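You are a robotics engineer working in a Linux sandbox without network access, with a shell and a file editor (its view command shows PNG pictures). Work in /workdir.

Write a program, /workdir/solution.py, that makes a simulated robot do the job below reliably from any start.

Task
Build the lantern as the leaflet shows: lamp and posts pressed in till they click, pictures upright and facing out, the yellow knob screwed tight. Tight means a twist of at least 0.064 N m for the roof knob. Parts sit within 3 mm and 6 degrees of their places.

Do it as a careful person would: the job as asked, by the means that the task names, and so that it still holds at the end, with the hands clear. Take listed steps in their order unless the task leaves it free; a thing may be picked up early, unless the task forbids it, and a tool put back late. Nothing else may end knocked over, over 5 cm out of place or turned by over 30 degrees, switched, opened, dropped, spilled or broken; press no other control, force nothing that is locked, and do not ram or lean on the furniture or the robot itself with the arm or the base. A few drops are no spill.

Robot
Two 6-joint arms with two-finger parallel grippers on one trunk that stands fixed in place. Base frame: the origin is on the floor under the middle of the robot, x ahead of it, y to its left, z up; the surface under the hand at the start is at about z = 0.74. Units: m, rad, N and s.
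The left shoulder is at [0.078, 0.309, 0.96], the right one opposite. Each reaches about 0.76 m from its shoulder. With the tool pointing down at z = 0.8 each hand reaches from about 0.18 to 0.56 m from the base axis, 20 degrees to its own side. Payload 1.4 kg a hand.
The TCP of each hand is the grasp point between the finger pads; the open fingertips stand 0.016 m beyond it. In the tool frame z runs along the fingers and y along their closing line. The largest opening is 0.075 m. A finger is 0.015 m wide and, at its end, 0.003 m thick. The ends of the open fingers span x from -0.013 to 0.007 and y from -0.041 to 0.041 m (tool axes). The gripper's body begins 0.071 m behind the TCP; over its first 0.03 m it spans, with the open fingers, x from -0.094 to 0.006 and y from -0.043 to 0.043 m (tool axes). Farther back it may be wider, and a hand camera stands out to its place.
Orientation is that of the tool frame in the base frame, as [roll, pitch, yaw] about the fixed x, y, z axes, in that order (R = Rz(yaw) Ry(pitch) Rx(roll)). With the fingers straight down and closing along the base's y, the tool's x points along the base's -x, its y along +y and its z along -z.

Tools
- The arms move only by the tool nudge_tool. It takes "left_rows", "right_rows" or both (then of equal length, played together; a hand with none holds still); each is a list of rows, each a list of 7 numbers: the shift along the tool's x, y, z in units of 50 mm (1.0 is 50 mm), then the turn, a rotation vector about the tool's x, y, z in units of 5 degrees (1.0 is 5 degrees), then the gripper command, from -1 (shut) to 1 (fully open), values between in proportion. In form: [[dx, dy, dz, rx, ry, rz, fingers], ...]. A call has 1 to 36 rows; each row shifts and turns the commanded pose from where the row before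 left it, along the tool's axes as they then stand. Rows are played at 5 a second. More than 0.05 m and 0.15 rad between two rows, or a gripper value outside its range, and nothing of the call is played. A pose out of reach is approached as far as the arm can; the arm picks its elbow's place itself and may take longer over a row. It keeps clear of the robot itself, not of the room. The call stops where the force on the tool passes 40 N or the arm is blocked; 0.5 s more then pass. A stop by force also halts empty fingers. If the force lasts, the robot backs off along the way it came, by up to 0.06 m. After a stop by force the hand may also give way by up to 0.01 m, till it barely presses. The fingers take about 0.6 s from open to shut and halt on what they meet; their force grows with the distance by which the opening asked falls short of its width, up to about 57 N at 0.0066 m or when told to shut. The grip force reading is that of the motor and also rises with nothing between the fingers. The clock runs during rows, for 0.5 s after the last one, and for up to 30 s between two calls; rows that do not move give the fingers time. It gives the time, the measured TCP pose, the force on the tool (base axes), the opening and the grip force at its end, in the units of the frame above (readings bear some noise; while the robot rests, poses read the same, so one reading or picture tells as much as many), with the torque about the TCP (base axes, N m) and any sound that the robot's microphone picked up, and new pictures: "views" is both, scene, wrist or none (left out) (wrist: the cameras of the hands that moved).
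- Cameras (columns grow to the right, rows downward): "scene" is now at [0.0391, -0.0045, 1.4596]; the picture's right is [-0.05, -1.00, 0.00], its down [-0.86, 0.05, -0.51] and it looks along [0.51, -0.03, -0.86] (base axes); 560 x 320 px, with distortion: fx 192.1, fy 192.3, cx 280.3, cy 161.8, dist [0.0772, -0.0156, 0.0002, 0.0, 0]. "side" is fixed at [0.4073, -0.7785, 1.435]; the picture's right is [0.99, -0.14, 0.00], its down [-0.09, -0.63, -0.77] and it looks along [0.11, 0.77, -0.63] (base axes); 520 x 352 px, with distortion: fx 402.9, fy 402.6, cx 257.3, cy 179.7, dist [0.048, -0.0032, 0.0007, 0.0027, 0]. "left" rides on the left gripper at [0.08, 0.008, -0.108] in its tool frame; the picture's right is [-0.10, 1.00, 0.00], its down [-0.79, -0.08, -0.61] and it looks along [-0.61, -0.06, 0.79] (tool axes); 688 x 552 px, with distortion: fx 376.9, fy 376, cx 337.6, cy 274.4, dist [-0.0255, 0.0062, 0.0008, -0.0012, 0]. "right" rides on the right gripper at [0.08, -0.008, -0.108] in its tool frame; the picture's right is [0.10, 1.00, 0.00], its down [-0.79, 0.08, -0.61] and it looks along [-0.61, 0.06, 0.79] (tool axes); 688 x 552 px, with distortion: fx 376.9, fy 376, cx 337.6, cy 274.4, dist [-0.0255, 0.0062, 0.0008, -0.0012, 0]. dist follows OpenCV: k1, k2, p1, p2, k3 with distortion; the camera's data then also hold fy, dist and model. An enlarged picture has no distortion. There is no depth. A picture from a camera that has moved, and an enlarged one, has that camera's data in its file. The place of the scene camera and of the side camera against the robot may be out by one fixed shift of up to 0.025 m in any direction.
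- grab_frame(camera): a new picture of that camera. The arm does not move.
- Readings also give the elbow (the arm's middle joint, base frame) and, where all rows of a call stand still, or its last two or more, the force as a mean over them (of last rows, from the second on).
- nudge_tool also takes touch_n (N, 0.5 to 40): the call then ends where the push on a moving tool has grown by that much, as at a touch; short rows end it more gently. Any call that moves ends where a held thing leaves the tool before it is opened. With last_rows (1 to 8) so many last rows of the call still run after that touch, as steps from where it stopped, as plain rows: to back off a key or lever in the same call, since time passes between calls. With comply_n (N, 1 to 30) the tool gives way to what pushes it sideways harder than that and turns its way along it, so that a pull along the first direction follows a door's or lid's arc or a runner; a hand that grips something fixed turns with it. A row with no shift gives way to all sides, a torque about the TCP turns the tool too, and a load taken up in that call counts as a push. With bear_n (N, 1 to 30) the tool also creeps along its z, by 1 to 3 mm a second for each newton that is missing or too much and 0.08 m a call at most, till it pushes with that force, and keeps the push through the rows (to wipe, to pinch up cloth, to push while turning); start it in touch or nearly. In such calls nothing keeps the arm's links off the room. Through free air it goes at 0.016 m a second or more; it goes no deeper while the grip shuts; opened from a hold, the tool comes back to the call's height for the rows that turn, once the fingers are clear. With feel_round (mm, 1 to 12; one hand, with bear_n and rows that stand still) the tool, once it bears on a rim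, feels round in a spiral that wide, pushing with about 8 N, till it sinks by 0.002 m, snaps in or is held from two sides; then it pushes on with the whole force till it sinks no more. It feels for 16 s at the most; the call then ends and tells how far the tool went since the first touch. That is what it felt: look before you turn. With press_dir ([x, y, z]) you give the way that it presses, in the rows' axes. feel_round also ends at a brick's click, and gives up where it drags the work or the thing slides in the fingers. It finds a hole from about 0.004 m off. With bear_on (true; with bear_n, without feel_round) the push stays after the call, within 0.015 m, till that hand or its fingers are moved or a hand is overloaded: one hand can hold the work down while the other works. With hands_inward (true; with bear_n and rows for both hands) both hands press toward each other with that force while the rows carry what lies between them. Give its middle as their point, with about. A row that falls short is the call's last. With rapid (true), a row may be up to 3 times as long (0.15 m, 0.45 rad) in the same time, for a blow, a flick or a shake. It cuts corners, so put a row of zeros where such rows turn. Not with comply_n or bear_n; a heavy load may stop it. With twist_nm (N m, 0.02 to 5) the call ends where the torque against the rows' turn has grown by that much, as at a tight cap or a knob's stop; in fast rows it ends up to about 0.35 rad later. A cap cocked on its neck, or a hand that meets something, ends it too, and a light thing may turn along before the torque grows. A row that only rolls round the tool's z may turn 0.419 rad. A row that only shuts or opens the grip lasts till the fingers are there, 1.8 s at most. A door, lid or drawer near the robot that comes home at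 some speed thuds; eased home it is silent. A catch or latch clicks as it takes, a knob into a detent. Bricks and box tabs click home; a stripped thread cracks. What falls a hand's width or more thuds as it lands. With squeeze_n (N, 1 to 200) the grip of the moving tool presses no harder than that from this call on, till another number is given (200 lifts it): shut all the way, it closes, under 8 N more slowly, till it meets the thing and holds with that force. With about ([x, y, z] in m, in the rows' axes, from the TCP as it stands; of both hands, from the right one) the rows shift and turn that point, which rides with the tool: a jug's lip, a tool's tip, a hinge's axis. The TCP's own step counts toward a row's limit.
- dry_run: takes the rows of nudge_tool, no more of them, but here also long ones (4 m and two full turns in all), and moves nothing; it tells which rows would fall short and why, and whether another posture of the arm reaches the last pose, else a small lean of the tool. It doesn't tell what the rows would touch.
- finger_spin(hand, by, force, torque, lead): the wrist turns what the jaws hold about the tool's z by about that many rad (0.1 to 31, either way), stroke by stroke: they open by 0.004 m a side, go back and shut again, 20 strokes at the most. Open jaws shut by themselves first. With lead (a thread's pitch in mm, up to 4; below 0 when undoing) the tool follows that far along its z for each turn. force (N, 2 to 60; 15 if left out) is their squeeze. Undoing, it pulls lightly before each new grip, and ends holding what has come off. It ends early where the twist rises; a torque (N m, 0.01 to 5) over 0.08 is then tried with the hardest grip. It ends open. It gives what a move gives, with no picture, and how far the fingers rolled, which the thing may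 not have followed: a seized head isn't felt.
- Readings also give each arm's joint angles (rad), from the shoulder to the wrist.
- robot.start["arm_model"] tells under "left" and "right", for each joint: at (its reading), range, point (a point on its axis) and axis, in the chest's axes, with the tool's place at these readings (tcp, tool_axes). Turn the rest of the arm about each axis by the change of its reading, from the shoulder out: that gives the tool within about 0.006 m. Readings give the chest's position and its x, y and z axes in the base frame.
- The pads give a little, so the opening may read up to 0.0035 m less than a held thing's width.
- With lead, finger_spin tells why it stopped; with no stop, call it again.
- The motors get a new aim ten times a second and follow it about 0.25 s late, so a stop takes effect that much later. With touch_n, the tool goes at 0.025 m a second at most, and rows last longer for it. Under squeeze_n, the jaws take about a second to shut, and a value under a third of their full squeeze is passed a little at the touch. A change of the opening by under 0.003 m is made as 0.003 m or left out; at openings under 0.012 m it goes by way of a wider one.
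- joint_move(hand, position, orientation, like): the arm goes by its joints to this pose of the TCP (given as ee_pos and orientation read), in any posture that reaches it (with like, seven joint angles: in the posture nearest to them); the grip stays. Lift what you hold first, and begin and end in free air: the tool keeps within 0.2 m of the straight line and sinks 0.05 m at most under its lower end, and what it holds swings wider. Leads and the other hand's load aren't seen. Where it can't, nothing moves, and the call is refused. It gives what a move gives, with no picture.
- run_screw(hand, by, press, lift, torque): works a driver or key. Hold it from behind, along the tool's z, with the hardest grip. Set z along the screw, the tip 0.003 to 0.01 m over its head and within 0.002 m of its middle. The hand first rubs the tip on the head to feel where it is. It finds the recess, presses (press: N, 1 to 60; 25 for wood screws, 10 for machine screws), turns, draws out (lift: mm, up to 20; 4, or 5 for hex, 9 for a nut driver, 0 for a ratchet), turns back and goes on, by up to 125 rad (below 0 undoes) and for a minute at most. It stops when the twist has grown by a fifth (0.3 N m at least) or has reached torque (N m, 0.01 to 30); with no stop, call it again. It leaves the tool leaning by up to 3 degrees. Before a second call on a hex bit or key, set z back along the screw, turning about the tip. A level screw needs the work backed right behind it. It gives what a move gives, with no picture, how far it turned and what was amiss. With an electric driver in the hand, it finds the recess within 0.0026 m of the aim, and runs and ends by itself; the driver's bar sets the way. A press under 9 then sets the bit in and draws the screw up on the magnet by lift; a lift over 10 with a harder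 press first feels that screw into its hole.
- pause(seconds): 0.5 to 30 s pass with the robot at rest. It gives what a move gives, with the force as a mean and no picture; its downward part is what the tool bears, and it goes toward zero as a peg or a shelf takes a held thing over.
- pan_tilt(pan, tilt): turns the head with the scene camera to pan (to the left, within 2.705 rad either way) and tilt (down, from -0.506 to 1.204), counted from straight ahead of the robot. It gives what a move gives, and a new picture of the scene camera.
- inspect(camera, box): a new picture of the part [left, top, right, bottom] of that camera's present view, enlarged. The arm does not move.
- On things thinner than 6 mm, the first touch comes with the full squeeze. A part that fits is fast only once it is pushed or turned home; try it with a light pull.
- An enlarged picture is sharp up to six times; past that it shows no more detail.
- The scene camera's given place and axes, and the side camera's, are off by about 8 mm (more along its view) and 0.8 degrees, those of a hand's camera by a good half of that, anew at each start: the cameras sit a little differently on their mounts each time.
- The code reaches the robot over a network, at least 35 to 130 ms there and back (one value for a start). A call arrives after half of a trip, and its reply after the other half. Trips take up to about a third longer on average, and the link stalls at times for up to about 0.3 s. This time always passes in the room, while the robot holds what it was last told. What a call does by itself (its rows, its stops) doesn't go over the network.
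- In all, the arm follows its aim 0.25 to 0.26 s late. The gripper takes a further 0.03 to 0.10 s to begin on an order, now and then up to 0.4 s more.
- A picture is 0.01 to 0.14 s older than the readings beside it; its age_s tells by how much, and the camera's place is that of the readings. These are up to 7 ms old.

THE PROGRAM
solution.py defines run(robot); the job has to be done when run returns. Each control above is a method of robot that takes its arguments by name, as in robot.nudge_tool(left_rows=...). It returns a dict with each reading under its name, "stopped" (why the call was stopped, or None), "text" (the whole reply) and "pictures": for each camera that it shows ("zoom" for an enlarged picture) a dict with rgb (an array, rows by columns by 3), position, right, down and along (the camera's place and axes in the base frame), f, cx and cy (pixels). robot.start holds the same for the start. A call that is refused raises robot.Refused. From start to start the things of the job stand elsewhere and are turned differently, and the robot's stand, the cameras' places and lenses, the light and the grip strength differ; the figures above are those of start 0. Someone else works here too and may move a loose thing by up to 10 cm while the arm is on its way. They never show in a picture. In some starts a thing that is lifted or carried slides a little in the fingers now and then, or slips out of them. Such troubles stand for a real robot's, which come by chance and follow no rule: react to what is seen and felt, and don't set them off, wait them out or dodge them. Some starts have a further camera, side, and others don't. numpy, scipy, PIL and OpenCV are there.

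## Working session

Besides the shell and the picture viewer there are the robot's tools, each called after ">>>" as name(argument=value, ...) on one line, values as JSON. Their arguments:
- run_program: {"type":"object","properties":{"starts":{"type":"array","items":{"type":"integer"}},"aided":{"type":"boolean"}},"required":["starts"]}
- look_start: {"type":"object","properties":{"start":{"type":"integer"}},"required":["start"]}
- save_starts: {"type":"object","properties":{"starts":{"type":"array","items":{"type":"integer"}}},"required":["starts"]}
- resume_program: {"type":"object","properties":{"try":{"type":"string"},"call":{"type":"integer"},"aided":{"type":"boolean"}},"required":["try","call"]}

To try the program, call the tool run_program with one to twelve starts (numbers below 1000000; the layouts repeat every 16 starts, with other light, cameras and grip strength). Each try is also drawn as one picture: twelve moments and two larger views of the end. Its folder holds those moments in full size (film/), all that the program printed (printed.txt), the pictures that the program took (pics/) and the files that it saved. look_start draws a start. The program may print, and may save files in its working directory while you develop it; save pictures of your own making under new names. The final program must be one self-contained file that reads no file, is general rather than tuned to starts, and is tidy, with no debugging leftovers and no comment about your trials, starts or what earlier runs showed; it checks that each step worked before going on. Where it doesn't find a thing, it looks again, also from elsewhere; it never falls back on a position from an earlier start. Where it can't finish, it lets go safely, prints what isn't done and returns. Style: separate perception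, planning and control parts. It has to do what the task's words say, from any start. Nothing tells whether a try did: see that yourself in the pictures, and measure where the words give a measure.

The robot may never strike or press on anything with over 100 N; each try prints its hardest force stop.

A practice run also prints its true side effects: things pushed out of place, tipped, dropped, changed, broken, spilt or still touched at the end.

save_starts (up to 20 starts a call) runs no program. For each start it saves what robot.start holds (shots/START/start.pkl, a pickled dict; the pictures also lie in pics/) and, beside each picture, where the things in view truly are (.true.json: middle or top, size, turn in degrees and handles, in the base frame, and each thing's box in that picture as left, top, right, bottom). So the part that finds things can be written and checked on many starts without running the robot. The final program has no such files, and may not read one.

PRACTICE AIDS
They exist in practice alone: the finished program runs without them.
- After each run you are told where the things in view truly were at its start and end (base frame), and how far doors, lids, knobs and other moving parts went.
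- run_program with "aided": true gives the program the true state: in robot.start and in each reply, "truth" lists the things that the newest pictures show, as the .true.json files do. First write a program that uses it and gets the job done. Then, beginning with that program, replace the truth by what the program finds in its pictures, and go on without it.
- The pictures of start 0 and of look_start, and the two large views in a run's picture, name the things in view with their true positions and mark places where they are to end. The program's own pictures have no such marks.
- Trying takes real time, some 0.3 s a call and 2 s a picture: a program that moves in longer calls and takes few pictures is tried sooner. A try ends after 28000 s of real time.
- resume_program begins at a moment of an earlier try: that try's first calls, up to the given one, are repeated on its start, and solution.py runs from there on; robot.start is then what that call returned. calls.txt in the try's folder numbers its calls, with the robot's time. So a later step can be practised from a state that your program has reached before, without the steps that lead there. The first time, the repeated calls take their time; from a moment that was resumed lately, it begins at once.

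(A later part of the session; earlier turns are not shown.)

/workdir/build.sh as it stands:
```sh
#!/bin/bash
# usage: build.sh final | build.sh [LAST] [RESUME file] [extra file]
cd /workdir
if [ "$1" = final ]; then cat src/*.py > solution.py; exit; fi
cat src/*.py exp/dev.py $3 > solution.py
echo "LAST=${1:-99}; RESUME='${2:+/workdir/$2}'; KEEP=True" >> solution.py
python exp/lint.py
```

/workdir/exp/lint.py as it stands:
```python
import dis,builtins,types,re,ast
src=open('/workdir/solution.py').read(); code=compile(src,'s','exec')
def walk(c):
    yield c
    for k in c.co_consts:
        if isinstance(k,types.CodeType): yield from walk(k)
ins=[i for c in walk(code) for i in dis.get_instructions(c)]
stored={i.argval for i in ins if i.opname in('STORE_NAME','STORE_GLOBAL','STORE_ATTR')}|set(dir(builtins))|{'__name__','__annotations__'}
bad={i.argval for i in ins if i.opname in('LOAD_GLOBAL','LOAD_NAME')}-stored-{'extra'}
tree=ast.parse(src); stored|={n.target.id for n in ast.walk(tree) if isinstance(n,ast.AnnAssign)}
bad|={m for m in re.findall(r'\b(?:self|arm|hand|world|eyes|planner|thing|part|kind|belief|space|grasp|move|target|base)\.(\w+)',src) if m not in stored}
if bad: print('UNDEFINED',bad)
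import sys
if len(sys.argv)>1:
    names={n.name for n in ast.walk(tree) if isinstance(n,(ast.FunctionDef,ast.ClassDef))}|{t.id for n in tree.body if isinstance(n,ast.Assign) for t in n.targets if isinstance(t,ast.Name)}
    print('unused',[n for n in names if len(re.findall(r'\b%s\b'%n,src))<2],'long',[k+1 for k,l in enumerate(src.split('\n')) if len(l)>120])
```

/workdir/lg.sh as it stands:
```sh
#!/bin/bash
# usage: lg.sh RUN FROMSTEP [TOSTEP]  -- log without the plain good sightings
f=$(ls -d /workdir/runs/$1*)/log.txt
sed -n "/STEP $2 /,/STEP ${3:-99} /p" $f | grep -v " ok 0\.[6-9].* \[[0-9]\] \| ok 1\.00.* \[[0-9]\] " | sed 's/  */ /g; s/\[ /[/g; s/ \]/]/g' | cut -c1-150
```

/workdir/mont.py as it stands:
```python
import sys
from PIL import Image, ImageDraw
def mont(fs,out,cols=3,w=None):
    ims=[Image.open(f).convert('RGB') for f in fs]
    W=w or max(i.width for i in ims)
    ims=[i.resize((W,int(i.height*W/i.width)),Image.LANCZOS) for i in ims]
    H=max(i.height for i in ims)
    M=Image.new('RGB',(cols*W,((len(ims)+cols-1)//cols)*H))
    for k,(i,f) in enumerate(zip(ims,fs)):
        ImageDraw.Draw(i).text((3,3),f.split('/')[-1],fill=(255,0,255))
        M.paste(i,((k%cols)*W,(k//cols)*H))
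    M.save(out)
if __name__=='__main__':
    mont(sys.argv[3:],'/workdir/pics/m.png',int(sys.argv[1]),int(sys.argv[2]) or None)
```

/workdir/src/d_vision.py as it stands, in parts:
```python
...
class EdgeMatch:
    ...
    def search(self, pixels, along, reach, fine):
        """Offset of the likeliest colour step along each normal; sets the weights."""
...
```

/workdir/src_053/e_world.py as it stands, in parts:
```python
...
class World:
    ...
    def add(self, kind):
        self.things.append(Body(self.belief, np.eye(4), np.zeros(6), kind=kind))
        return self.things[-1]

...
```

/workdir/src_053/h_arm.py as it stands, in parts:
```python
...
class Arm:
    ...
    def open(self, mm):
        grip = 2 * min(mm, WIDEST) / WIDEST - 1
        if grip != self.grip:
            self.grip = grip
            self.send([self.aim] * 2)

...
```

```bash
cd /workdir && grep 'False' runs/061_start195/log.txt | cut -c1-110; grep -c "NOT SEEN" runs/061_start*/log.txt | sed 's/runs.061_start//; s/.log.txt//' | tr '\n' ' '; echo; grep -c "NOT SEEN" runs/052_start*/log.txt | sed 's/runs.052_start//; s/.log.txt//' | tr '\n' ' '; echo; grep pause runs/054_start215/calls.txt; tail -1 runs/054_start215/calls.txt; python - <<'E'
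import glob,re,numpy as np,collections
for run in ('052','061'):
    d=collections.defaultdict(list)
    for f in glob.glob('runs/%s_start*/log.txt'%run):
        for m in re.finditer(r'v\d+ (scene|left|right) ([a-z ]+) ok (\d\.\d+)/',open(f).read()):
            d[('S' if m[1]=='scene' else 'W')+m[2]].append(float(m[3]))
    print(run,{k:'%.2f/%.2f'%(np.mean(v),np.percentile(v,5)) for k,v in sorted(d.items()) if len(v)>20})
E
for s in 195 1050 1100 1016 1044 1107 1118 1073; do echo "$s $(grep -o 'turned [0-9.]*' runs/061_start$s/log.txt | tail -7 | cut -d' ' -f2 | tr '\n' ' ')"; done
```

```text
[107]   left True False [-0.  -0.2  1.8  0.3 -0.1  0. ]
[330]   left True False [ 0.  -0.1  0.5  0.3  0.1  0.2]
[362]   left True False [ 0.   0.1  0.4  0.   0.1 -0. ]
[394]   left True False [ 0.1 -0.1  0.4  0.1  0.2 -0. ]
[424]   left True False [ 0.   0.2  0.5  1.4  0.3 -0.2]
[456]   left True False [-0.  -0.   0.3  0.2 -0.1 -0.1]
[514]   left True False [-0.1  0.2  8.2  0.2  0.   0. ]
1016:22 1044:14 1050:14 1073:18 1100:16 1107:14 1118:16 195:18 
160:14 161:16 162:12 163:16 164:22 165:12 166:17 167:17 168:21 170:14 173:13 174:15 
1 1.1 s pause
4 7.0 s pause
435 868.6 s pause
676 1549.2 s nudge_tool
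052 {'Sbase': '0.98/0.86', 'Sknob': '0.94/0.83', 'Sroof': '1.00/0.99', 'Wbase': '0.94/0.77', 'Wknob': '0.84/0.66', 'Wlamp': '0.95/0.77', 'Wpanel': '0.97/0.80', 'Wpost': '0.97/0.90', 'Wroof': '0.98/0.90'}
061 {'Sbase': '0.97/0.81', 'Sknob': '0.93/0.88', 'Sroof': '1.00/0.99', 'Wbase': '0.94/0.77', 'Wknob': '0.85/0.71', 'Wlamp': '0.95/0.72', 'Wpanel': '0.96/0.77', 'Wpost': '0.96/0.85', 'Wroof': '0.98/0.95'}
195 3.07 3.07 3.06 3.06 3.10 0.09 0.05 
1050 3.06 3.06 3.06 3.07 2.87 0.35 0.35 
1100 3.06 3.06 3.05 3.06 2.95 0.40 0.37 
1016 3.07 3.06 3.07 3.07 2.57 0.07 0.11 
1044 3.05 3.06 3.06 3.07 3.04 0.15 0.14 
1107 3.07 3.07 3.06 3.06 2.92 0.30 0.31 
1118 3.06 3.06 3.06 3.07 3.07 0.11 0.05 
1073 3.07 3.07 3.07 3.10 0.46 0.34 0.39 
```

```bash
cd /workdir && python - <<'E'
import glob,re,collections
out=collections.defaultdict(set); n=set()
for f in sorted(glob.glob('runs/0*_start*/log.txt')):
    step=None; s=f.split('start')[1].split('/')[0]
    t=open(f).read()
    if 'STEP 13' in t: n.add(s)
    for l in t.split('\n'):
        m=re.search(r'STEP \d+ (.*) real',l)
        if m: step=m[1]
        if '>>' in l and 'left the tool' in l: out[step].add(f[5:8]+'_'+s)
print(len(n))
for k,v in out.items(): print(k,sorted(v))
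E
python - <<'E'
import os
d='/workdir/runs/054_start215'
calls=[l.split() for l in open(d+'/calls.txt') if l[0].isdigit()]
pic=[c for c in calls if c[3] in('inspect','grab_frame','pan_tilt')]
files=sorted([f for f in os.listdir(d+'/pics') if f.endswith('png')],key=lambda f:int(f.split('_')[0]))
sel=[d+'/pics/'+f for c,f in zip(pic,files[len(files)-len(pic):]) if 425<=int(c[0])<=452]
sel=sel[:3]+sel[-5:]
os.system('cd /workdir; python mont.py 4 400 '+' '.join(sel))
E
```

```text
100
the base ['037_11', '038_11', '038_15', '038_8', '043_104', '052_161']
the roof ['039_31', '049_152', '052_165']
post 2 ['045_137']
the knob ['049_152', '052_164', '061_1073']
```

View /workdir/pics/m.png

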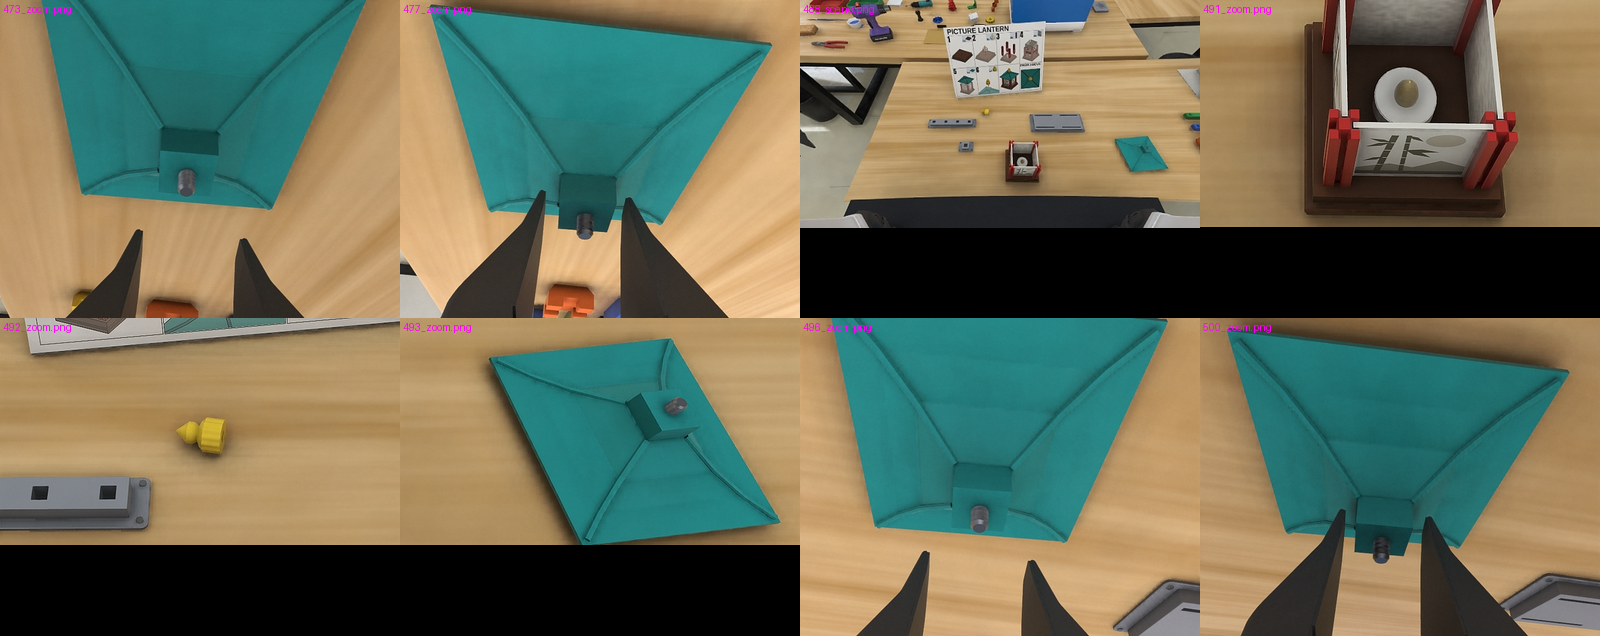

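>>> run_program(starts=[1007,1099,1014,1076,1062,1025,1084,1005,1046,1027,1061,1026])

```text
start 1007: the program ran to its end; ended at 1621 s after 679 calls; force stops 0; side effects: none; picture: runs/062_start1007/film.png
truly, at the start (base frame, m): lantern base middle [0.485, -0.007, 0.753], turned 141.0 degrees; picture panel middle [0.45, -0.18, 0.789], turned -90.0 degrees; picture panel middle [0.51, -0.18, 0.789], turned -90.0 degrees; picture panel middle [0.45, -0.29, 0.789], turned -90.0 degrees; picture panel middle [0.51, -0.29, 0.789], turned -90.0 degrees; lantern roof middle [0.298, -0.231, 0.772], turned -79.0 degrees; corner post middle [0.48, 0.295, 0.798], turned -90.0 degrees; corner post middle [0.48, 0.245, 0.798], turned -90.0 degrees; corner post middle [0.48, 0.195, 0.798], turned -90.0 degrees; corner post middle [0.48, 0.145, 0.798], turned -90.0 degrees; candle lamp middle [0.35, 0.339, 0.758], turned -46.0 degrees; roof knob middle [0.576, 0.229, 0.752], turned -52.0 degrees; leaflet middle [0.693, -0.041, 0.873], turned -90.0 degrees
truly, at the end (base frame, m): lantern base middle [0.285, -0.066, 0.753], turned 91.0 degrees; picture panel middle [0.284, -0.024, 0.811], turned -180.0 degrees; picture panel middle [0.326, -0.066, 0.811], turned 90.0 degrees; picture panel middle [0.242, -0.067, 0.811], turned -89.0 degrees; picture panel middle [0.285, -0.108, 0.811], turned 0.0 degrees; lantern roof middle [0.285, -0.066, 0.883], turned -89.0 degrees; corner post middle [0.327, -0.107, 0.806], turned -179.0 degrees; corner post middle [0.243, -0.108, 0.806], turned -179.0 degrees; corner post middle [0.326, -0.023, 0.806], turned 180.0 degrees; corner post middle [0.242, -0.024, 0.806], turned -179.0 degrees;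 candle lamp middle [0.285, -0.066, 0.783], turned 92.0 degrees; roof knob middle [0.285, -0.066, 0.921], turned -31.0 degrees; cap block middle [0.37, -0.78, 0.755], turned -90.0 degrees
END real 1987s cpu 80s

start 1099: the program ran to its end; ended at 1482 s after 668 calls; force stops 0; side effects: none; picture: runs/062_start1099/film.png
truly, at the start (base frame, m): lantern base middle [0.475, -0.212, 0.753], turned 42.0 degrees; picture panel middle [0.45, -0.38, 0.789], turned -90.0 degrees; picture panel middle [0.51, -0.38, 0.789], turned -90.0 degrees; picture panel middle [0.45, -0.49, 0.789], turned -90.0 degrees; picture panel middle [0.51, -0.49, 0.789], turned -90.0 degrees; lantern roof middle [0.314, -0.46, 0.772], turned -147.0 degrees; corner post middle [0.48, 0.095, 0.798], turned -90.0 degrees; corner post middle [0.48, 0.045, 0.798], turned -90.0 degrees; corner post middle [0.48, -0.005, 0.798], turned -90.0 degrees; corner post middle [0.48, -0.055, 0.798], turned -90.0 degrees; candle lamp middle [0.271, -0.21, 0.758], turned -17.0 degrees; roof knob middle [0.273, -0.064, 0.752], turned -29.0 degrees
truly, at the end (base frame, m): lantern base middle [0.272, -0.06, 0.753], turned -178.0 degrees; picture panel middle [0.274, -0.103, 0.811], turned 2.0 degrees; picture panel middle [0.271, -0.018, 0.811], turned -178.0 degrees; picture panel middle [0.314, -0.059, 0.811], turned 92.0 degrees; picture panel middle [0.23, -0.062, 0.811], turned -88.0 degrees; lantern roof middle [0.273, -0.06, 0.883], turned -88.0 degrees; corner post middle [0.229, -0.02, 0.806], turned -88.0 degrees; corner post middle [0.232, -0.104, 0.806], turned -178.0 degrees; corner post middle [0.313, -0.017, 0.806], turned 2.0 degrees; corner post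 middle [0.316, -0.101, 0.806], turned 2.0 degrees; candle lamp middle [0.272, -0.06, 0.783], turned 3.0 degrees; roof knob middle [0.273, -0.06, 0.921], turned 147.0 degrees
Setback: the knob is not where it was
END real 1916s cpu 87s

start 1014: the program ran to its end; ended at 1507 s after 666 calls; force stops 0; side effects: none; picture: runs/062_start1014/film.png
truly, at the start (base frame, m): lantern base middle [0.489, -0.047, 0.753], turned -81.0 degrees; picture panel middle [0.5, -0.23, 0.789], turned -90.0 degrees; picture panel middle [0.56, -0.23, 0.789], turned -90.0 degrees; picture panel middle [0.5, -0.34, 0.789], turned -90.0 degrees; picture panel middle [0.56, -0.34, 0.789], turned -90.0 degrees; lantern roof middle [0.361, -0.308, 0.772], turned 60.0 degrees; corner post middle [0.53, 0.245, 0.798], turned -90.0 degrees; corner post middle [0.53, 0.195, 0.798], turned -90.0 degrees; corner post middle [0.53, 0.145, 0.798], turned -90.0 degrees; corner post middle [0.53, 0.095, 0.798], turned -90.0 degrees; candle lamp middle [0.352, 0.312, 0.758], turned -111.0 degrees; roof knob middle [0.331, -0.109, 0.752], turned -93.0 degrees
truly, at the end (base frame, m): lantern base middle [0.286, -0.075, 0.753], turned -90.0 degrees; picture panel middle [0.243, -0.075, 0.811], turned -90.0 degrees; picture panel middle [0.286, -0.033, 0.811], turned -180.0 degrees; picture panel middle [0.286, -0.118, 0.811], turned 0.0 degrees; picture panel middle [0.328, -0.075, 0.811], turned 90.0 degrees; lantern roof middle [0.286, -0.075, 0.883], turned 0.0 degrees; corner post middle [0.328, -0.117, 0.806], turned -180.0 degrees; corner post middle [0.244, -0.117, 0.806], turned -180.0 degrees; corner post middle [0.328, -0.033, 0.806], turned 180.0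 degrees; corner post middle [0.244, -0.033, 0.806], turned 180.0 degrees; candle lamp middle [0.286, -0.075, 0.783], turned 90.0 degrees; roof knob middle [0.286, -0.075, 0.921], turned -118.0 degrees
Setback: a part was moved while the arms were being checked
END real 1923s cpu 83s

start 1076: the program ran to its end; ended at 1458 s after 640 calls; force stops 0; side effects: none; picture: runs/062_start1076/film.png
truly, at the start (base frame, m): lantern base middle [0.463, -0.048, 0.753], turned -108.0 degrees; picture panel middle [0.45, -0.23, 0.789], turned -90.0 degrees; picture panel middle [0.51, -0.23, 0.789], turned -90.0 degrees; picture panel middle [0.45, -0.34, 0.789], turned -90.0 degrees; picture panel middle [0.51, -0.34, 0.789], turned -90.0 degrees; lantern roof middle [0.297, -0.314, 0.772], turned -150.0 degrees; corner post middle [0.48, 0.245, 0.798], turned -90.0 degrees; corner post middle [0.48, 0.195, 0.798], turned -90.0 degrees; corner post middle [0.48, 0.145, 0.798], turned -90.0 degrees; corner post middle [0.48, 0.095, 0.798], turned -90.0 degrees; candle lamp middle [0.374, 0.312, 0.758], turned 142.0 degrees; roof knob middle [0.281, -0.07, 0.752], turned -121.0 degrees; leaflet middle [0.698, 0.043, 0.873], turned -79.0 degrees
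truly, at the end (base frame, m): lantern base middle [0.277, -0.065, 0.753], turned -180.0 degrees; picture panel middle [0.235, -0.066, 0.811], turned -90.0 degrees; picture panel middle [0.277, -0.023, 0.811], turned -180.0 degrees; picture panel middle [0.277, -0.108, 0.811], turned 0.0 degrees; picture panel middle [0.319, -0.066, 0.811], turned 90.0 degrees; lantern roof middle [0.277, -0.065, 0.883], turned 0.0 degrees; corner post middle [0.319, -0.107, 0.806], turned -179.0 degrees; corner post middle [0.235, -0.107, 0.806], turned -179.0 degrees; corner post middle [0.319, -0.023, 0.806], turned -180.0 degrees; corner post middle [0.235, -0.023, 0.806], turned -180.0 degrees; candle lamp middle [0.277, -0.065, 0.783], turned 90.0 degrees; roof knob middle [0.277, -0.065, 0.921], turned -70.0 degrees
END real 1823s cpu 76s

start 1062: the program ran to its end; ended at 1369 s after 612 calls; force stops 0; side effects: none; picture: runs/062_start1062/film.png
truly, at the start (base frame, m): lantern base middle [0.489, -0.047, 0.753], turned -81.0 degrees; picture panel middle [0.5, -0.23, 0.789], turned -90.0 degrees; picture panel middle [0.56, -0.23, 0.789], turned -90.0 degrees; picture panel middle [0.5, -0.34, 0.789], turned -90.0 degrees; picture panel middle [0.56, -0.34, 0.789], turned -90.0 degrees; lantern roof middle [0.361, -0.308, 0.772], turned 60.0 degrees; corner post middle [0.53, 0.245, 0.798], turned -90.0 degrees; corner post middle [0.53, 0.195, 0.798], turned -90.0 degrees; corner post middle [0.53, 0.145, 0.798], turned -90.0 degrees; corner post middle [0.53, 0.095, 0.798], turned -90.0 degrees; candle lamp middle [0.353, 0.312, 0.758], turned -111.0 degrees; roof knob middle [0.331, -0.109, 0.752], turned -93.0 degrees; cap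 block middle [0.42, -0.83, 0.755], turned -90.0 degrees
truly, at the end (base frame, m): lantern base middle [0.296, -0.087, 0.753], turned -89.0 degrees; picture panel middle [0.254, -0.087, 0.811], turned -90.0 degrees; picture panel middle [0.296, -0.045, 0.811], turned -180.0 degrees; picture panel middle [0.297, -0.129, 0.811], turned 0.0 degrees; picture panel middle [0.338, -0.086, 0.811], turned 90.0 degrees; lantern roof middle [0.297, -0.086, 0.883], turned 1.0 degrees; corner post middle [0.339, -0.128, 0.806], turned -179.0 degrees; corner post middle [0.255, -0.129, 0.806], turned -179.0 degrees; corner post middle [0.338, -0.044, 0.806], turned 180.0 degrees; corner post middle [0.254, -0.045, 0.806], turned -179.0 degrees; candle lamp middle [0.296, -0.087, 0.783], turned 91.0 degrees; roof knob middle [0.297, -0.086, 0.921], turned 72.0 degrees
END real 1740s cpu 67s

start 1025: the program ran to its end; ended at 1582 s after 686 calls; force stops 0; side effects: none; picture: runs/062_start1025/film.png
truly, at the start (base frame, m): lantern base middle [0.391, 0.0, 0.753], turned 72.0 degrees; picture panel middle [0.45, -0.18, 0.789], turned -90.0 degrees; picture panel middle [0.51, -0.18, 0.789], turned -90.0 degrees; picture panel middle [0.45, -0.29, 0.789], turned -90.0 degrees; picture panel middle [0.51, -0.29, 0.789], turned -90.0 degrees; lantern roof middle [0.321, -0.195, 0.772], turned 72.0 degrees; corner post middle [0.48, 0.295, 0.798], turned -90.0 degrees; corner post middle [0.48, 0.245, 0.798], turned -90.0 degrees; corner post middle [0.48, 0.195, 0.798], turned -90.0 degrees; corner post middle [0.48, 0.145, 0.798], turned -90.0 degrees; candle lamp middle [0.417, 0.344, 0.758], turned -90.0 degrees; roof knob middle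 [0.547, 0.167, 0.752], turned 44.0 degrees; leaflet middle [0.695, -0.129, 0.873], turned -76.0 degrees
truly, at the end (base frame, m): lantern base middle [0.29, -0.066, 0.753], turned 0.0 degrees; picture panel middle [0.29, -0.024, 0.811], turned 180.0 degrees; picture panel middle [0.332, -0.065, 0.811], turned 90.0 degrees; picture panel middle [0.248, -0.066, 0.811], turned -90.0 degrees; picture panel middle [0.29, -0.107, 0.811], turned 0.0 degrees; lantern roof middle [0.29, -0.066, 0.883], turned 90.0 degrees; corner post middle [0.332, -0.108, 0.806], turned 180.0 degrees; corner post middle [0.248, -0.108, 0.806], turned 180.0 degrees; corner post middle [0.332, -0.024, 0.806], turned 180.0 degrees; corner post middle [0.248, -0.024, 0.806], turned 180.0 degrees; candle lamp middle [0.29, -0.066, 0.783], turned 90.0 degrees; roof knob middle [0.29, -0.066, 0.921], turned -52.0 degrees; cap block middle [0.37, -0.78, 0.755], turned -90.0 degrees
END real 1983s cpu 86s

start 1084: the program ran to its end; ended at 1612 s after 705 calls; force stops 0; side effects: none; picture: runs/062_start1084/film.png
truly, at the start (base frame, m): lantern base middle [0.47, -0.229, 0.753], turned -103.0 degrees; picture panel middle [0.45, -0.38, 0.789], turned -90.0 degrees; picture panel middle [0.51, -0.38, 0.789], turned -90.0 degrees; picture panel middle [0.45, -0.49, 0.789], turned -90.0 degrees; picture panel middle [0.51, -0.49, 0.789], turned -90.0 degrees; lantern roof middle [0.304, -0.249, 0.772], turned 9.0 degrees; corner post middle [0.48, 0.095, 0.798], turned -90.0 degrees; corner post middle [0.48, 0.045, 0.798], turned -90.0 degrees; corner post middle [0.48, -0.005, 0.798], turned -90.0 degrees; corner post middle [0.48, -0.055, 0.798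], turned -90.0 degrees; candle lamp middle [0.51, 0.199, 0.758], turned 23.0 degrees; roof knob middle [0.334, 0.065, 0.752], turned -14.0 degrees; leaflet middle [0.706, -0.274, 0.873], turned -81.0 degrees
truly, at the end (base frame, m): lantern base middle [0.326, -0.149, 0.753], turned 67.0 degrees; picture panel middle [0.31, -0.188, 0.811], turned -23.0 degrees; picture panel middle [0.287, -0.133, 0.811], turned -113.0 degrees; picture panel middle [0.364, -0.166, 0.811], turned 67.0 degrees; picture panel middle [0.343, -0.111, 0.811], turned 157.0 degrees; lantern roof middle [0.326, -0.15, 0.883], turned -23.0 degrees; corner post middle [0.348, -0.205, 0.806], turned -23.0 degrees; corner post middle [0.271, -0.172, 0.806], turned 158.0 degrees; corner post middle [0.381, -0.127, 0.806], turned -23.0 degrees; corner post middle [0.304, -0.094, 0.806], turned -23.0 degrees; roof knob middle [0.326, -0.15, 0.921], turned -32.0 degrees
END real 1982s cpu 88s

start 1005: the program ran to its end; ended at 1572 s after 678 calls; force stops 0; side effects: none; picture: runs/062_start1005/film.png
truly, at the start (base frame, m): lantern base middle [0.383, -0.08, 0.753], turned 161.0 degrees; picture panel middle [0.45, -0.28, 0.789], turned -90.0 degrees; picture panel middle [0.51, -0.28, 0.789], turned -90.0 degrees; picture panel middle [0.45, -0.39, 0.789], turned -90.0 degrees; picture panel middle [0.51, -0.39, 0.789], turned -90.0 degrees; lantern roof middle [0.286, -0.352, 0.772], turned 168.0 degrees; corner post middle [0.48, 0.195, 0.798], turned -90.0 degrees; corner post middle [0.48, 0.145, 0.798], turned -90.0 degrees; corner post middle [0.48, 0.095, 0.798], turned -90.0 degrees; corner post middle [0.48, 0.045, 0.798], turned -90.0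 degrees; candle lamp middle [0.253, -0.192, 0.758], turned -81.0 degrees; roof knob middle [0.305, 0.107, 0.752], turned -14.0 degrees; leaflet middle [0.674, -0.184, 0.873], turned -82.0 degrees
truly, at the end (base frame, m): lantern base middle [0.289, -0.071, 0.753], turned 178.0 degrees; picture panel middle [0.247, -0.069, 0.811], turned -92.0 degrees; picture panel middle [0.291, -0.029, 0.811], turned 178.0 degrees; picture panel middle [0.287, -0.113, 0.811], turned -2.0 degrees; picture panel middle [0.331, -0.072, 0.811], turned 88.0 degrees; lantern roof middle [0.29, -0.07, 0.883], turned -2.0 degrees; corner post middle [0.33, -0.114, 0.806], turned 178.0 degrees; corner post middle [0.246, -0.111, 0.806], turned 178.0 degrees; corner post middle [0.332, -0.03, 0.806], turned 178.0 degrees; corner post middle [0.248, -0.027, 0.806], turned 178.0 degrees; candle lamp middle [0.289, -0.071, 0.783], turned 179.0 degrees; roof knob middle [0.29, -0.07, 0.921], turned 59.0 degrees
END real 1971s cpu 82s

start 1046: the program ran to its end; ended at 1620 s after 738 calls; force stops 0; side effects: none; picture: runs/062_start1046/film.png
truly, at the start (base frame, m): lantern base middle [0.489, -0.047, 0.753], turned -81.0 degrees; picture panel middle [0.5, -0.23, 0.789], turned -90.0 degrees; picture panel middle [0.56, -0.23, 0.789], turned -90.0 degrees; picture panel middle [0.5, -0.34, 0.789], turned -90.0 degrees; picture panel middle [0.56, -0.34, 0.789], turned -90.0 degrees; lantern roof middle [0.361, -0.308, 0.772], turned 60.0 degrees; corner post middle [0.53, 0.245, 0.798], turned -90.0 degrees; corner post middle [0.53, 0.195, 0.798], turned -90.0 degrees; corner post middle [0.53, 0.145, 0.798], turned -90.0 degrees; corner post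 middle [0.53, 0.095, 0.798], turned -90.0 degrees; candle lamp middle [0.353, 0.312, 0.758], turned -111.0 degrees; roof knob middle [0.331, -0.109, 0.752], turned -93.0 degrees
truly, at the end (base frame, m): lantern base middle [0.327, -0.116, 0.753], turned -67.0 degrees; picture panel middle [0.311, -0.077, 0.811], turned -157.0 degrees; picture panel middle [0.366, -0.1, 0.811], turned 113.0 degrees; picture panel middle [0.343, -0.155, 0.811], turned 22.0 degrees; picture panel middle [0.289, -0.133, 0.811], turned -67.0 degrees; lantern roof middle [0.328, -0.116, 0.883], turned 23.0 degrees; corner post middle [0.382, -0.138, 0.806], turned -157.0 degrees; corner post middle [0.305, -0.171, 0.806], turned -157.0 degrees; corner post middle [0.272, -0.093, 0.806], turned -156.0 degrees; corner post middle [0.35, -0.061, 0.806], turned -157.0 degrees; candle lamp middle [0.327, -0.116, 0.783], turned 114.0 degrees; roof knob middle [0.328, -0.116, 0.921], turned 76.0 degrees
Setback: the lamp has not clicked
Setback: the lamp came out of the base
Setback: the lamp has not clicked
END real 1983s cpu 73s

start 1027: the program ran to its end; ended at 1443 s after 632 calls; force stops 0; side effects: none; picture: runs/062_start1027/film.png
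truly, at the start (base frame, m): lantern base middle [0.367, 0.247, 0.753], turned -93.0 degrees; picture panel middle [0.45, -0.28, 0.789], turned -90.0 degrees; picture panel middle [0.51, -0.28, 0.789], turned -90.0 degrees; picture panel middle [0.45, -0.39, 0.789], turned -90.0 degrees; picture panel middle [0.51, -0.39, 0.789], turned -90.0 degrees; lantern roof middle [0.32, -0.219, 0.772], turned -103.0 degrees; corner post middle [0.48, 0.195, 0.798], turned -90.0 degrees; corner post middle [0.48, 0.145, 0.798], turned -90.0 degrees; corner post middle [0.48, 0.095, 0.798], turned -90.0 degrees; corner post middle [0.48, 0.045, 0.798], turned -90.0 degrees; candle lamp middle [0.498, -0.096, 0.758], turned -29.0 degrees; roof knob middle [0.573, 0.2, 0.752], turned 122.0 degrees; leaflet middle [0.724, -0.155, 0.873], turned -98.0 degrees
truly, at the end (base frame, m): lantern base middle [0.28, -0.069, 0.753], turned 90.0 degrees; picture panel middle [0.238, -0.068, 0.811], turned -90.0 degrees; picture panel middle [0.28, -0.027, 0.811], turned 180.0 degrees; picture panel middle [0.28, -0.111, 0.811], turned 0.0 degrees; picture panel middle [0.321, -0.069, 0.811], turned 90.0 degrees; lantern roof middle [0.28, -0.069, 0.883], turned 0.0 degrees; corner post middle [0.321, -0.111, 0.806], turned 180.0 degrees; corner post middle [0.237, -0.111, 0.806], turned 180.0 degrees; corner post middle [0.238, -0.027, 0.806], turned 179.0 degrees; corner post middle [0.322, -0.027, 0.806], turned 179.0 degrees; candle lamp middle [0.28, -0.069, 0.783], turned -91.0 degrees; roof knob middle [0.28, -0.069, 0.921], turned -175.0 degrees
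Setback: the roof is not where it was
END real 1829s cpu 75s

start 1061: the program ran to its end; ended at 1582 s after 691 calls; force stops 1, the hardest at 40 N; side effects: none; picture: runs/062_start1061/film.png
truly, at the start (base frame, m): lantern base middle [0.447, -0.018, 0.753], turned -25.0 degrees; picture panel middle [0.45, -0.18, 0.789], turned -90.0 degrees; picture panel middle [0.51, -0.18, 0.789], turned -90.0 degrees; picture panel middle [0.45, -0.29, 0.789], turned -90.0 degrees; picture panel middle [0.51, -0.29, 0.789], turned -90.0 degrees; lantern roof middle [0.317, -0.261, 0.772], turned 121.0 degrees; corner post middle [0.48, 0.295, 0.798], turned -90.0 degrees; corner post middle [0.48, 0.245, 0.798], turned -90.0 degrees; corner post middle [0.48, 0.195, 0.798], turned -90.0 degrees; corner post middle [0.48, 0.145, 0.798], turned -90.0 degrees; candle lamp middle [0.319, 0.328, 0.758], turned 127.0 degrees; roof knob middle [0.553, 0.22, 0.752], turned 58.0 degrees; cap block middle [0.37, -0.78, 0.755], turned -90.0 degrees
truly, at the end (base frame, m): lantern base middle [0.278, -0.066, 0.753], turned -89.0 degrees; picture panel middle [0.277, -0.024, 0.811], turned -180.0 degrees; picture panel middle [0.32, -0.066, 0.811], turned 91.0 degrees; picture panel middle [0.235, -0.066, 0.811], turned -89.0 degrees; picture panel middle [0.278, -0.108, 0.811], turned 1.0 degrees; lantern roof middle [0.278, -0.066, 0.883], turned -89.0 degrees; corner post middle [0.32, -0.108, 0.806], turned -179.0 degrees; corner post middle [0.236, -0.108, 0.806], turned -179.0 degrees; corner post middle [0.319, -0.024, 0.806], turned -179.0 degrees; corner post middle [0.235, -0.024, 0.806], turned -179.0 degrees; candle lamp middle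 [0.278, -0.066, 0.783], turned 90.0 degrees; roof knob middle [0.278, -0.066, 0.921], turned -161.0 degrees; cap block middle [0.37, -0.78, 0.755], turned -90.0 degrees
Setback: the lamp has not clicked
Setback: the right arm was stopped: stopped in row 35 (right hand): the held thing left the tool; the commanded pose is now the measured one
END real 2044s cpu 90s

start 1026: the program ran to its end; ended at 1420 s after 618 calls; force stops 0; side effects: none; picture: runs/062_start1026/film.png
truly, at the start (base frame, m): lantern base middle [0.345, -0.028, 0.753], turned -36.0 degrees; picture panel middle [0.45, -0.18, 0.789], turned -90.0 degrees; picture panel middle [0.51, -0.18, 0.789], turned -90.0 degrees; picture panel middle [0.45, -0.29, 0.789], turned -90.0 degrees; picture panel middle [0.51, -0.29, 0.789], turned -90.0 degrees; lantern roof middle [0.337, -0.291, 0.772], turned -97.0 degrees; corner post middle [0.48, 0.295, 0.798], turned -90.0 degrees; corner post middle [0.48, 0.245, 0.798], turned -90.0 degrees; corner post middle [0.48, 0.195, 0.798], turned -90.0 degrees; corner post middle [0.48, 0.145, 0.798], turned -90.0 degrees; candle lamp middle [0.487, 0.035, 0.758], turned 89.0 degrees; roof knob middle [0.587, 0.259, 0.752], turned 145.0 degrees; leaflet middle [0.708, -0.124, 0.873], turned -76.0 degrees
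truly, at the end (base frame, m): lantern base middle [0.272, -0.067, 0.753], turned -90.0 degrees; picture panel middle [0.271, -0.025, 0.811], turned 180.0 degrees; picture panel middle [0.314, -0.067, 0.811], turned 90.0 degrees; picture panel middle [0.229, -0.067, 0.811], turned -90.0 degrees; picture panel middle [0.272, -0.109, 0.811], turned 0.0 degrees; lantern roof middle [0.272, -0.067, 0.883], turned -90.0 degrees; corner post middle [0.314, -0.109, 0.806], turned 180.0 degrees; corner post middle [0.23, -0.109, 0.806], turned 180.0 degrees; corner post middle [0.314, -0.025, 0.806], turned 179.0 degrees; corner post middle [0.23, -0.025, 0.806], turned 179.0 degrees; candle lamp middle [0.272, -0.067, 0.783], turned 90.0 degrees; roof knob middle [0.272, -0.067, 0.921], turned -77.0 degrees; cap block middle [0.37, -0.78, 0.755], turned -90.0 degrees
END real 1790s cpu 74s
```

```bash
cd /workdir && ./lg.sh 062_start1046 3 5 | grep -v "settle\| v[0-9][0-9][0-9] " | sed -n '8,75p' | cut -c1-125
```

```text
[73] push 5 [-0.3 0.8 -3.8]
[74] watch [-0.2 -0.3 1.7 0.5 0.6 0.9] aside 0.4
[78] left True False [-0.1 -0. 1.7 0. 0.7 0.]
[78] PLAN lamp from [492.6 -51.2 784.6] right w38 c=1.0 tilt -1 yaw 128 -> [492.6 -51. 767.6] 0.4s
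[95] closed 36.7 
[96] push 6 [-1.2 1.3 -1.5]
[97] push 12 [-1. 0.6 -1.6]
[98] push 17 [-0.5 -0.5 -1.4]
[99] push 22 [-1.7 -1.1 -2.2]
[100] push 26 [-0.7 -0.3 -1.]
[101] push 30 [-1.9 -1.2 -5.1]
[102] push 34 [-0.6 -0.3 -1.3]
[106] left True False [-0. -0. 1.3 -0. -0. 0.]
[106] SETBACK the lamp has not clicked
[109] PLAN lamp from [492.4 -51.4 784.2] right w38 c=1.3 tilt -20 yaw 38 -> [492.4 -51.4 767.2] 0.4s
[120] closed 36.5 
[121] push 6 [-0.8 0. -1.2]
[122] push 12 [-0.8 -0.2 -1.3]
[123] >> nudge_tool ['heard: snap']
[123] push 17 [-0.9 -0.6 -2.4]
[127] left True True [0.1 -0. 0.5 0. 0.1 0.1]
[127] STEP 4 the base real 317s
[133] PLAN roof from [363.3 -311.8 772.8] right w26 c=0.3 tilt -20 yaw 59 -> [340.2 -519.9 740.1] 0.8s
[142] closed 25.5 
[144] hold w 25.5 [0. 0. -0.1 0. -0.1 0.] [True]
[146] hold w 25.5 [-0. -0. 0. -0.1 0. -0.] [True]
[155] PLAN knob from [333.9 -114.3 752.5] right w25 c=0.6 tilt 0 yaw 86 -> [396. -299.6 752.3] 2.1s
[165] closed 24.9 
[167] hold w 24.9 [0.4 0. -0.2 0.1 -0.4 -0.2] [True]
[169] hold w 24.9 [0.1 0.1 -0.2 1.1 -0.1 0.] [True]
[176] PLAN lamp from [491.5 -52.1 782.8] right w38 c=1.1 tilt -0 yaw -52 -> [330. -120. 766.] 0.3s
[186] >> nudge_tool ['heard: pop']
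[187] closed 36.7 
[188] push 6 [-0.1 -0.7 -1.4]
[189] push 12 [-0.3 -0.8 -1.6]
[190] push 17 [-0.2 0.4 -1.1]
[191] push 22 [-1.4 -1. -2.]
[192] push 26 [-0.6 -0.7 -1.3]
[193] push 30 [-1.7 -1.6 -5.3]
[194] push 34 [-0.1 -0.3 -1.2]
[197] SETBACK the lamp came out of the base
[204] hold w 36.7 [-0.1 0.1 -0.2 0.2 0.1 -0.] [True]
[206] watch [3.3 2.7 25.3 0.8 -0.2 -0.4] aside 3.4
[210] watch [0.4 -0.6 10.2 -0.1 -0.5 -0.1] aside 0.6
[212] push 3 [-0.3 -0.2 -4.7]
[213] push 5 [0.2 -0.1 -2.9]
[214] watch [0.1 -0.1 1.4 0.3 -0.2 -0.2] aside 0.1
[215] push 6 [-0.2 -0.2 -0.7]
[216] push 12 [-0.3 -0.5 -1.8]
[217] push 17 [-0. -0.6 -1.9]
[218] push 22 [-0.2 -0.2 -1.6]
[219] push 26 [-1.6 -1.2 -2.]
[220] push 30 [-1.7 -1. -4.4]
[221] push 34 [-0.5 -0.2 -1.9]
[225] left True False [0. 0.1 1.4 -0. 0.1 0.]
[225] SETBACK the lamp has not clicked
[228] PLAN lamp from [491.7 -51.7 784.4] right w38 c=1.3 tilt -20 yaw 38 -> [491.7 -51.6 767.4] 0.4s
[240] closed 36.3 
[241] push 6 [-0.9 0.3 -1.6]
[242] >> nudge_tool ['heard: snap']
[242] push 12 [-1. -0.6 -2.1]
[246] left True True [0.1 -0. 0.5 0.1 0.1 -0.]
[250] PLAN lamp from [491.3 -51.8 782.9] right w38 c=1.2 tilt -10 yaw 38 -> [330. -120. 766.] 0.4s
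[263] closed 36.5 
[267] hold w 36.5 [0. -0. -0. 0.1 0. -0.] [True]
[276] STEP 5 post 1 real 581s
```

```bash
cd /workdir && ./lg.sh 062_start1061 3 4 | grep -v "settle\| v[0-9][0-9][0-9] " | tail -32 | cut -c1-125; echo; grep -n "left the tool" -B8 runs/062_start1061/log.txt | grep "turned\|left the"| cut -c1-100; echo "1084: $(grep -c 'click\|snap' runs/062_start1084/log.txt) clicks, $(grep -c 'pop' runs/062_start1084/log.txt) pops"; ls runs/062_start1084 | grep "scene_base" | tail -4
```

```text
[40] STEP 3 the lamp real 138s
[48] PLAN lamp from [325.6 324.7 758.2] left w38 c=1.4 tilt 35 yaw 126 -> [449.3 -22.9 765.9] 0.2s
[59] closed 36.8 
[61] hold w 36.4 [-0.1 0.1 -0.2 0.3 -0.1 0.1] [True]
[64] watch [0.7 -2.2 24.5 -0.3 -0.4 -0.1] aside 2.3
[66] watch [-0.2 0.6 11.6 -0. 0.1 0.1] aside 0.6
[68] push 3 [-0.2 -0.6 -0.3]
[69] push 5 [-0.3 0.3 -0.4]
[70] watch [1.4 1.6 9.3 -0.4 -0.9 0.2] aside 1.5
[72] watch [-0.1 -0. 1.7 -0.6 0.4 -0.4] aside 0.2
[76] left True False [-0.1 0.1 1.7 -0.1 0.7 -0.1]
[76] PLAN lamp from [448.8 -22.3 784.6] right w38 c=0.9 tilt 1 yaw -56 -> [448.5 -22.2 767.6] 0.5s
[86] closed 36.8 
[87] push 6 [-0.2 0. -1.8]
[88] push 12 [-0.8 0. -1.2]
[89] push 17 [-0.7 0.2 -1.7]
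[90] push 22 [-1.2 0. -1.5]
[91] push 26 [-2.7 -1. -4.3]
[92] push 30 [-0.9 -0.8 -3.]
[93] >> nudge_tool ['stopped in row 4 (right hand): the force on the tool passed its limit at 40 N (the readings are from aft
[94] SETBACK the right arm was stopped: stopped in row 4 (right hand): the force on the tool 
[98] left True False [-0.4 -0.1 2.1 0. 0. 0.]
[98] SETBACK the lamp has not clicked
[101] PLAN lamp from [447.6 -22.1 784.9] right w38 c=0.8 tilt -0 yaw 124 -> [447.6 -22.1 767.9] 0.6s
[112] closed 36.8 
[113] push 6 [-1.3 1. -1.4]
[114] >> nudge_tool ['heard: snap']
[114] push 12 [-0.9 -0.6 -2.5]
[118] left True True [0.2 -0. 0.6 -0. -0. 0.]
[118] STEP 4 the base real 317s

572-[637]   turned 0.06 tips 3.2 2.8
577:[645]     >> nudge_tool ['stopped in row 35 (right hand): the held thing left the tool; the comm
1084: 5 clicks, 0 pops
v258_scene_base.jpg
v265_scene_base.jpg
v266_scene_base.jpg
v273_scene_base.jpg
```

```bash
cd /workdir && echo "cracks: $(grep -l 'crack' runs/05*/log.txt runs/06*/log.txt | wc -l)"; ./build.sh final && python exp/lint.py x && cp solution.py exp/solution_063.py && cp -r src src_063 && diff exp/solution_053.py solution.py | grep '^[<>]' | wc -l; grep -n "open(\|pickle\|truth\|imwrite" solution.py | grep -v "arm.open\|\.open(\|def open"; python mont.py 3 420 runs/062_start1084/v265_scene_base.jpg runs/062_start1084/v266_scene_base.jpg $(ls runs/062_start1084/film/*.png | tail -1)
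```

```text
cracks: 0
unused ['__post_init__', '__matmul__'] long []
34
```

View /workdir/pics/m.png

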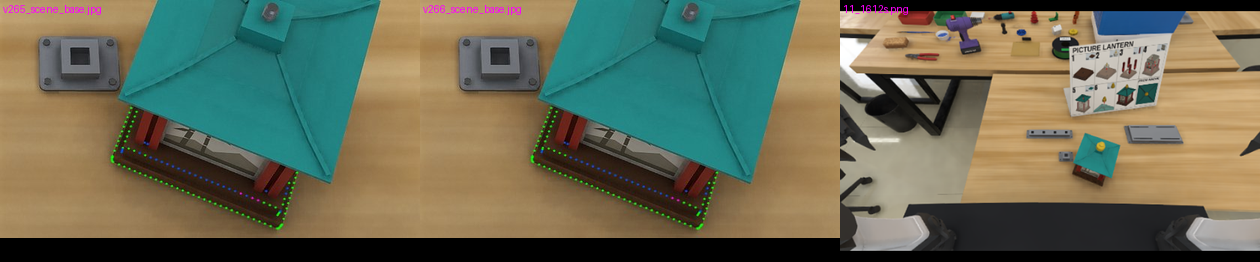

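```bash
cd /workdir && v=$(sed -n '/STEP 13 /,/STEP 14 /p' runs/062_start1084/log.txt | grep -o "v[0-9]* [a-z]* base" | head -2 | tr ' ' '_'); python mont.py 2 420 $(for x in $v; do echo runs/062_start1084/$x.jpg; done)
```

```text
(no output)
```

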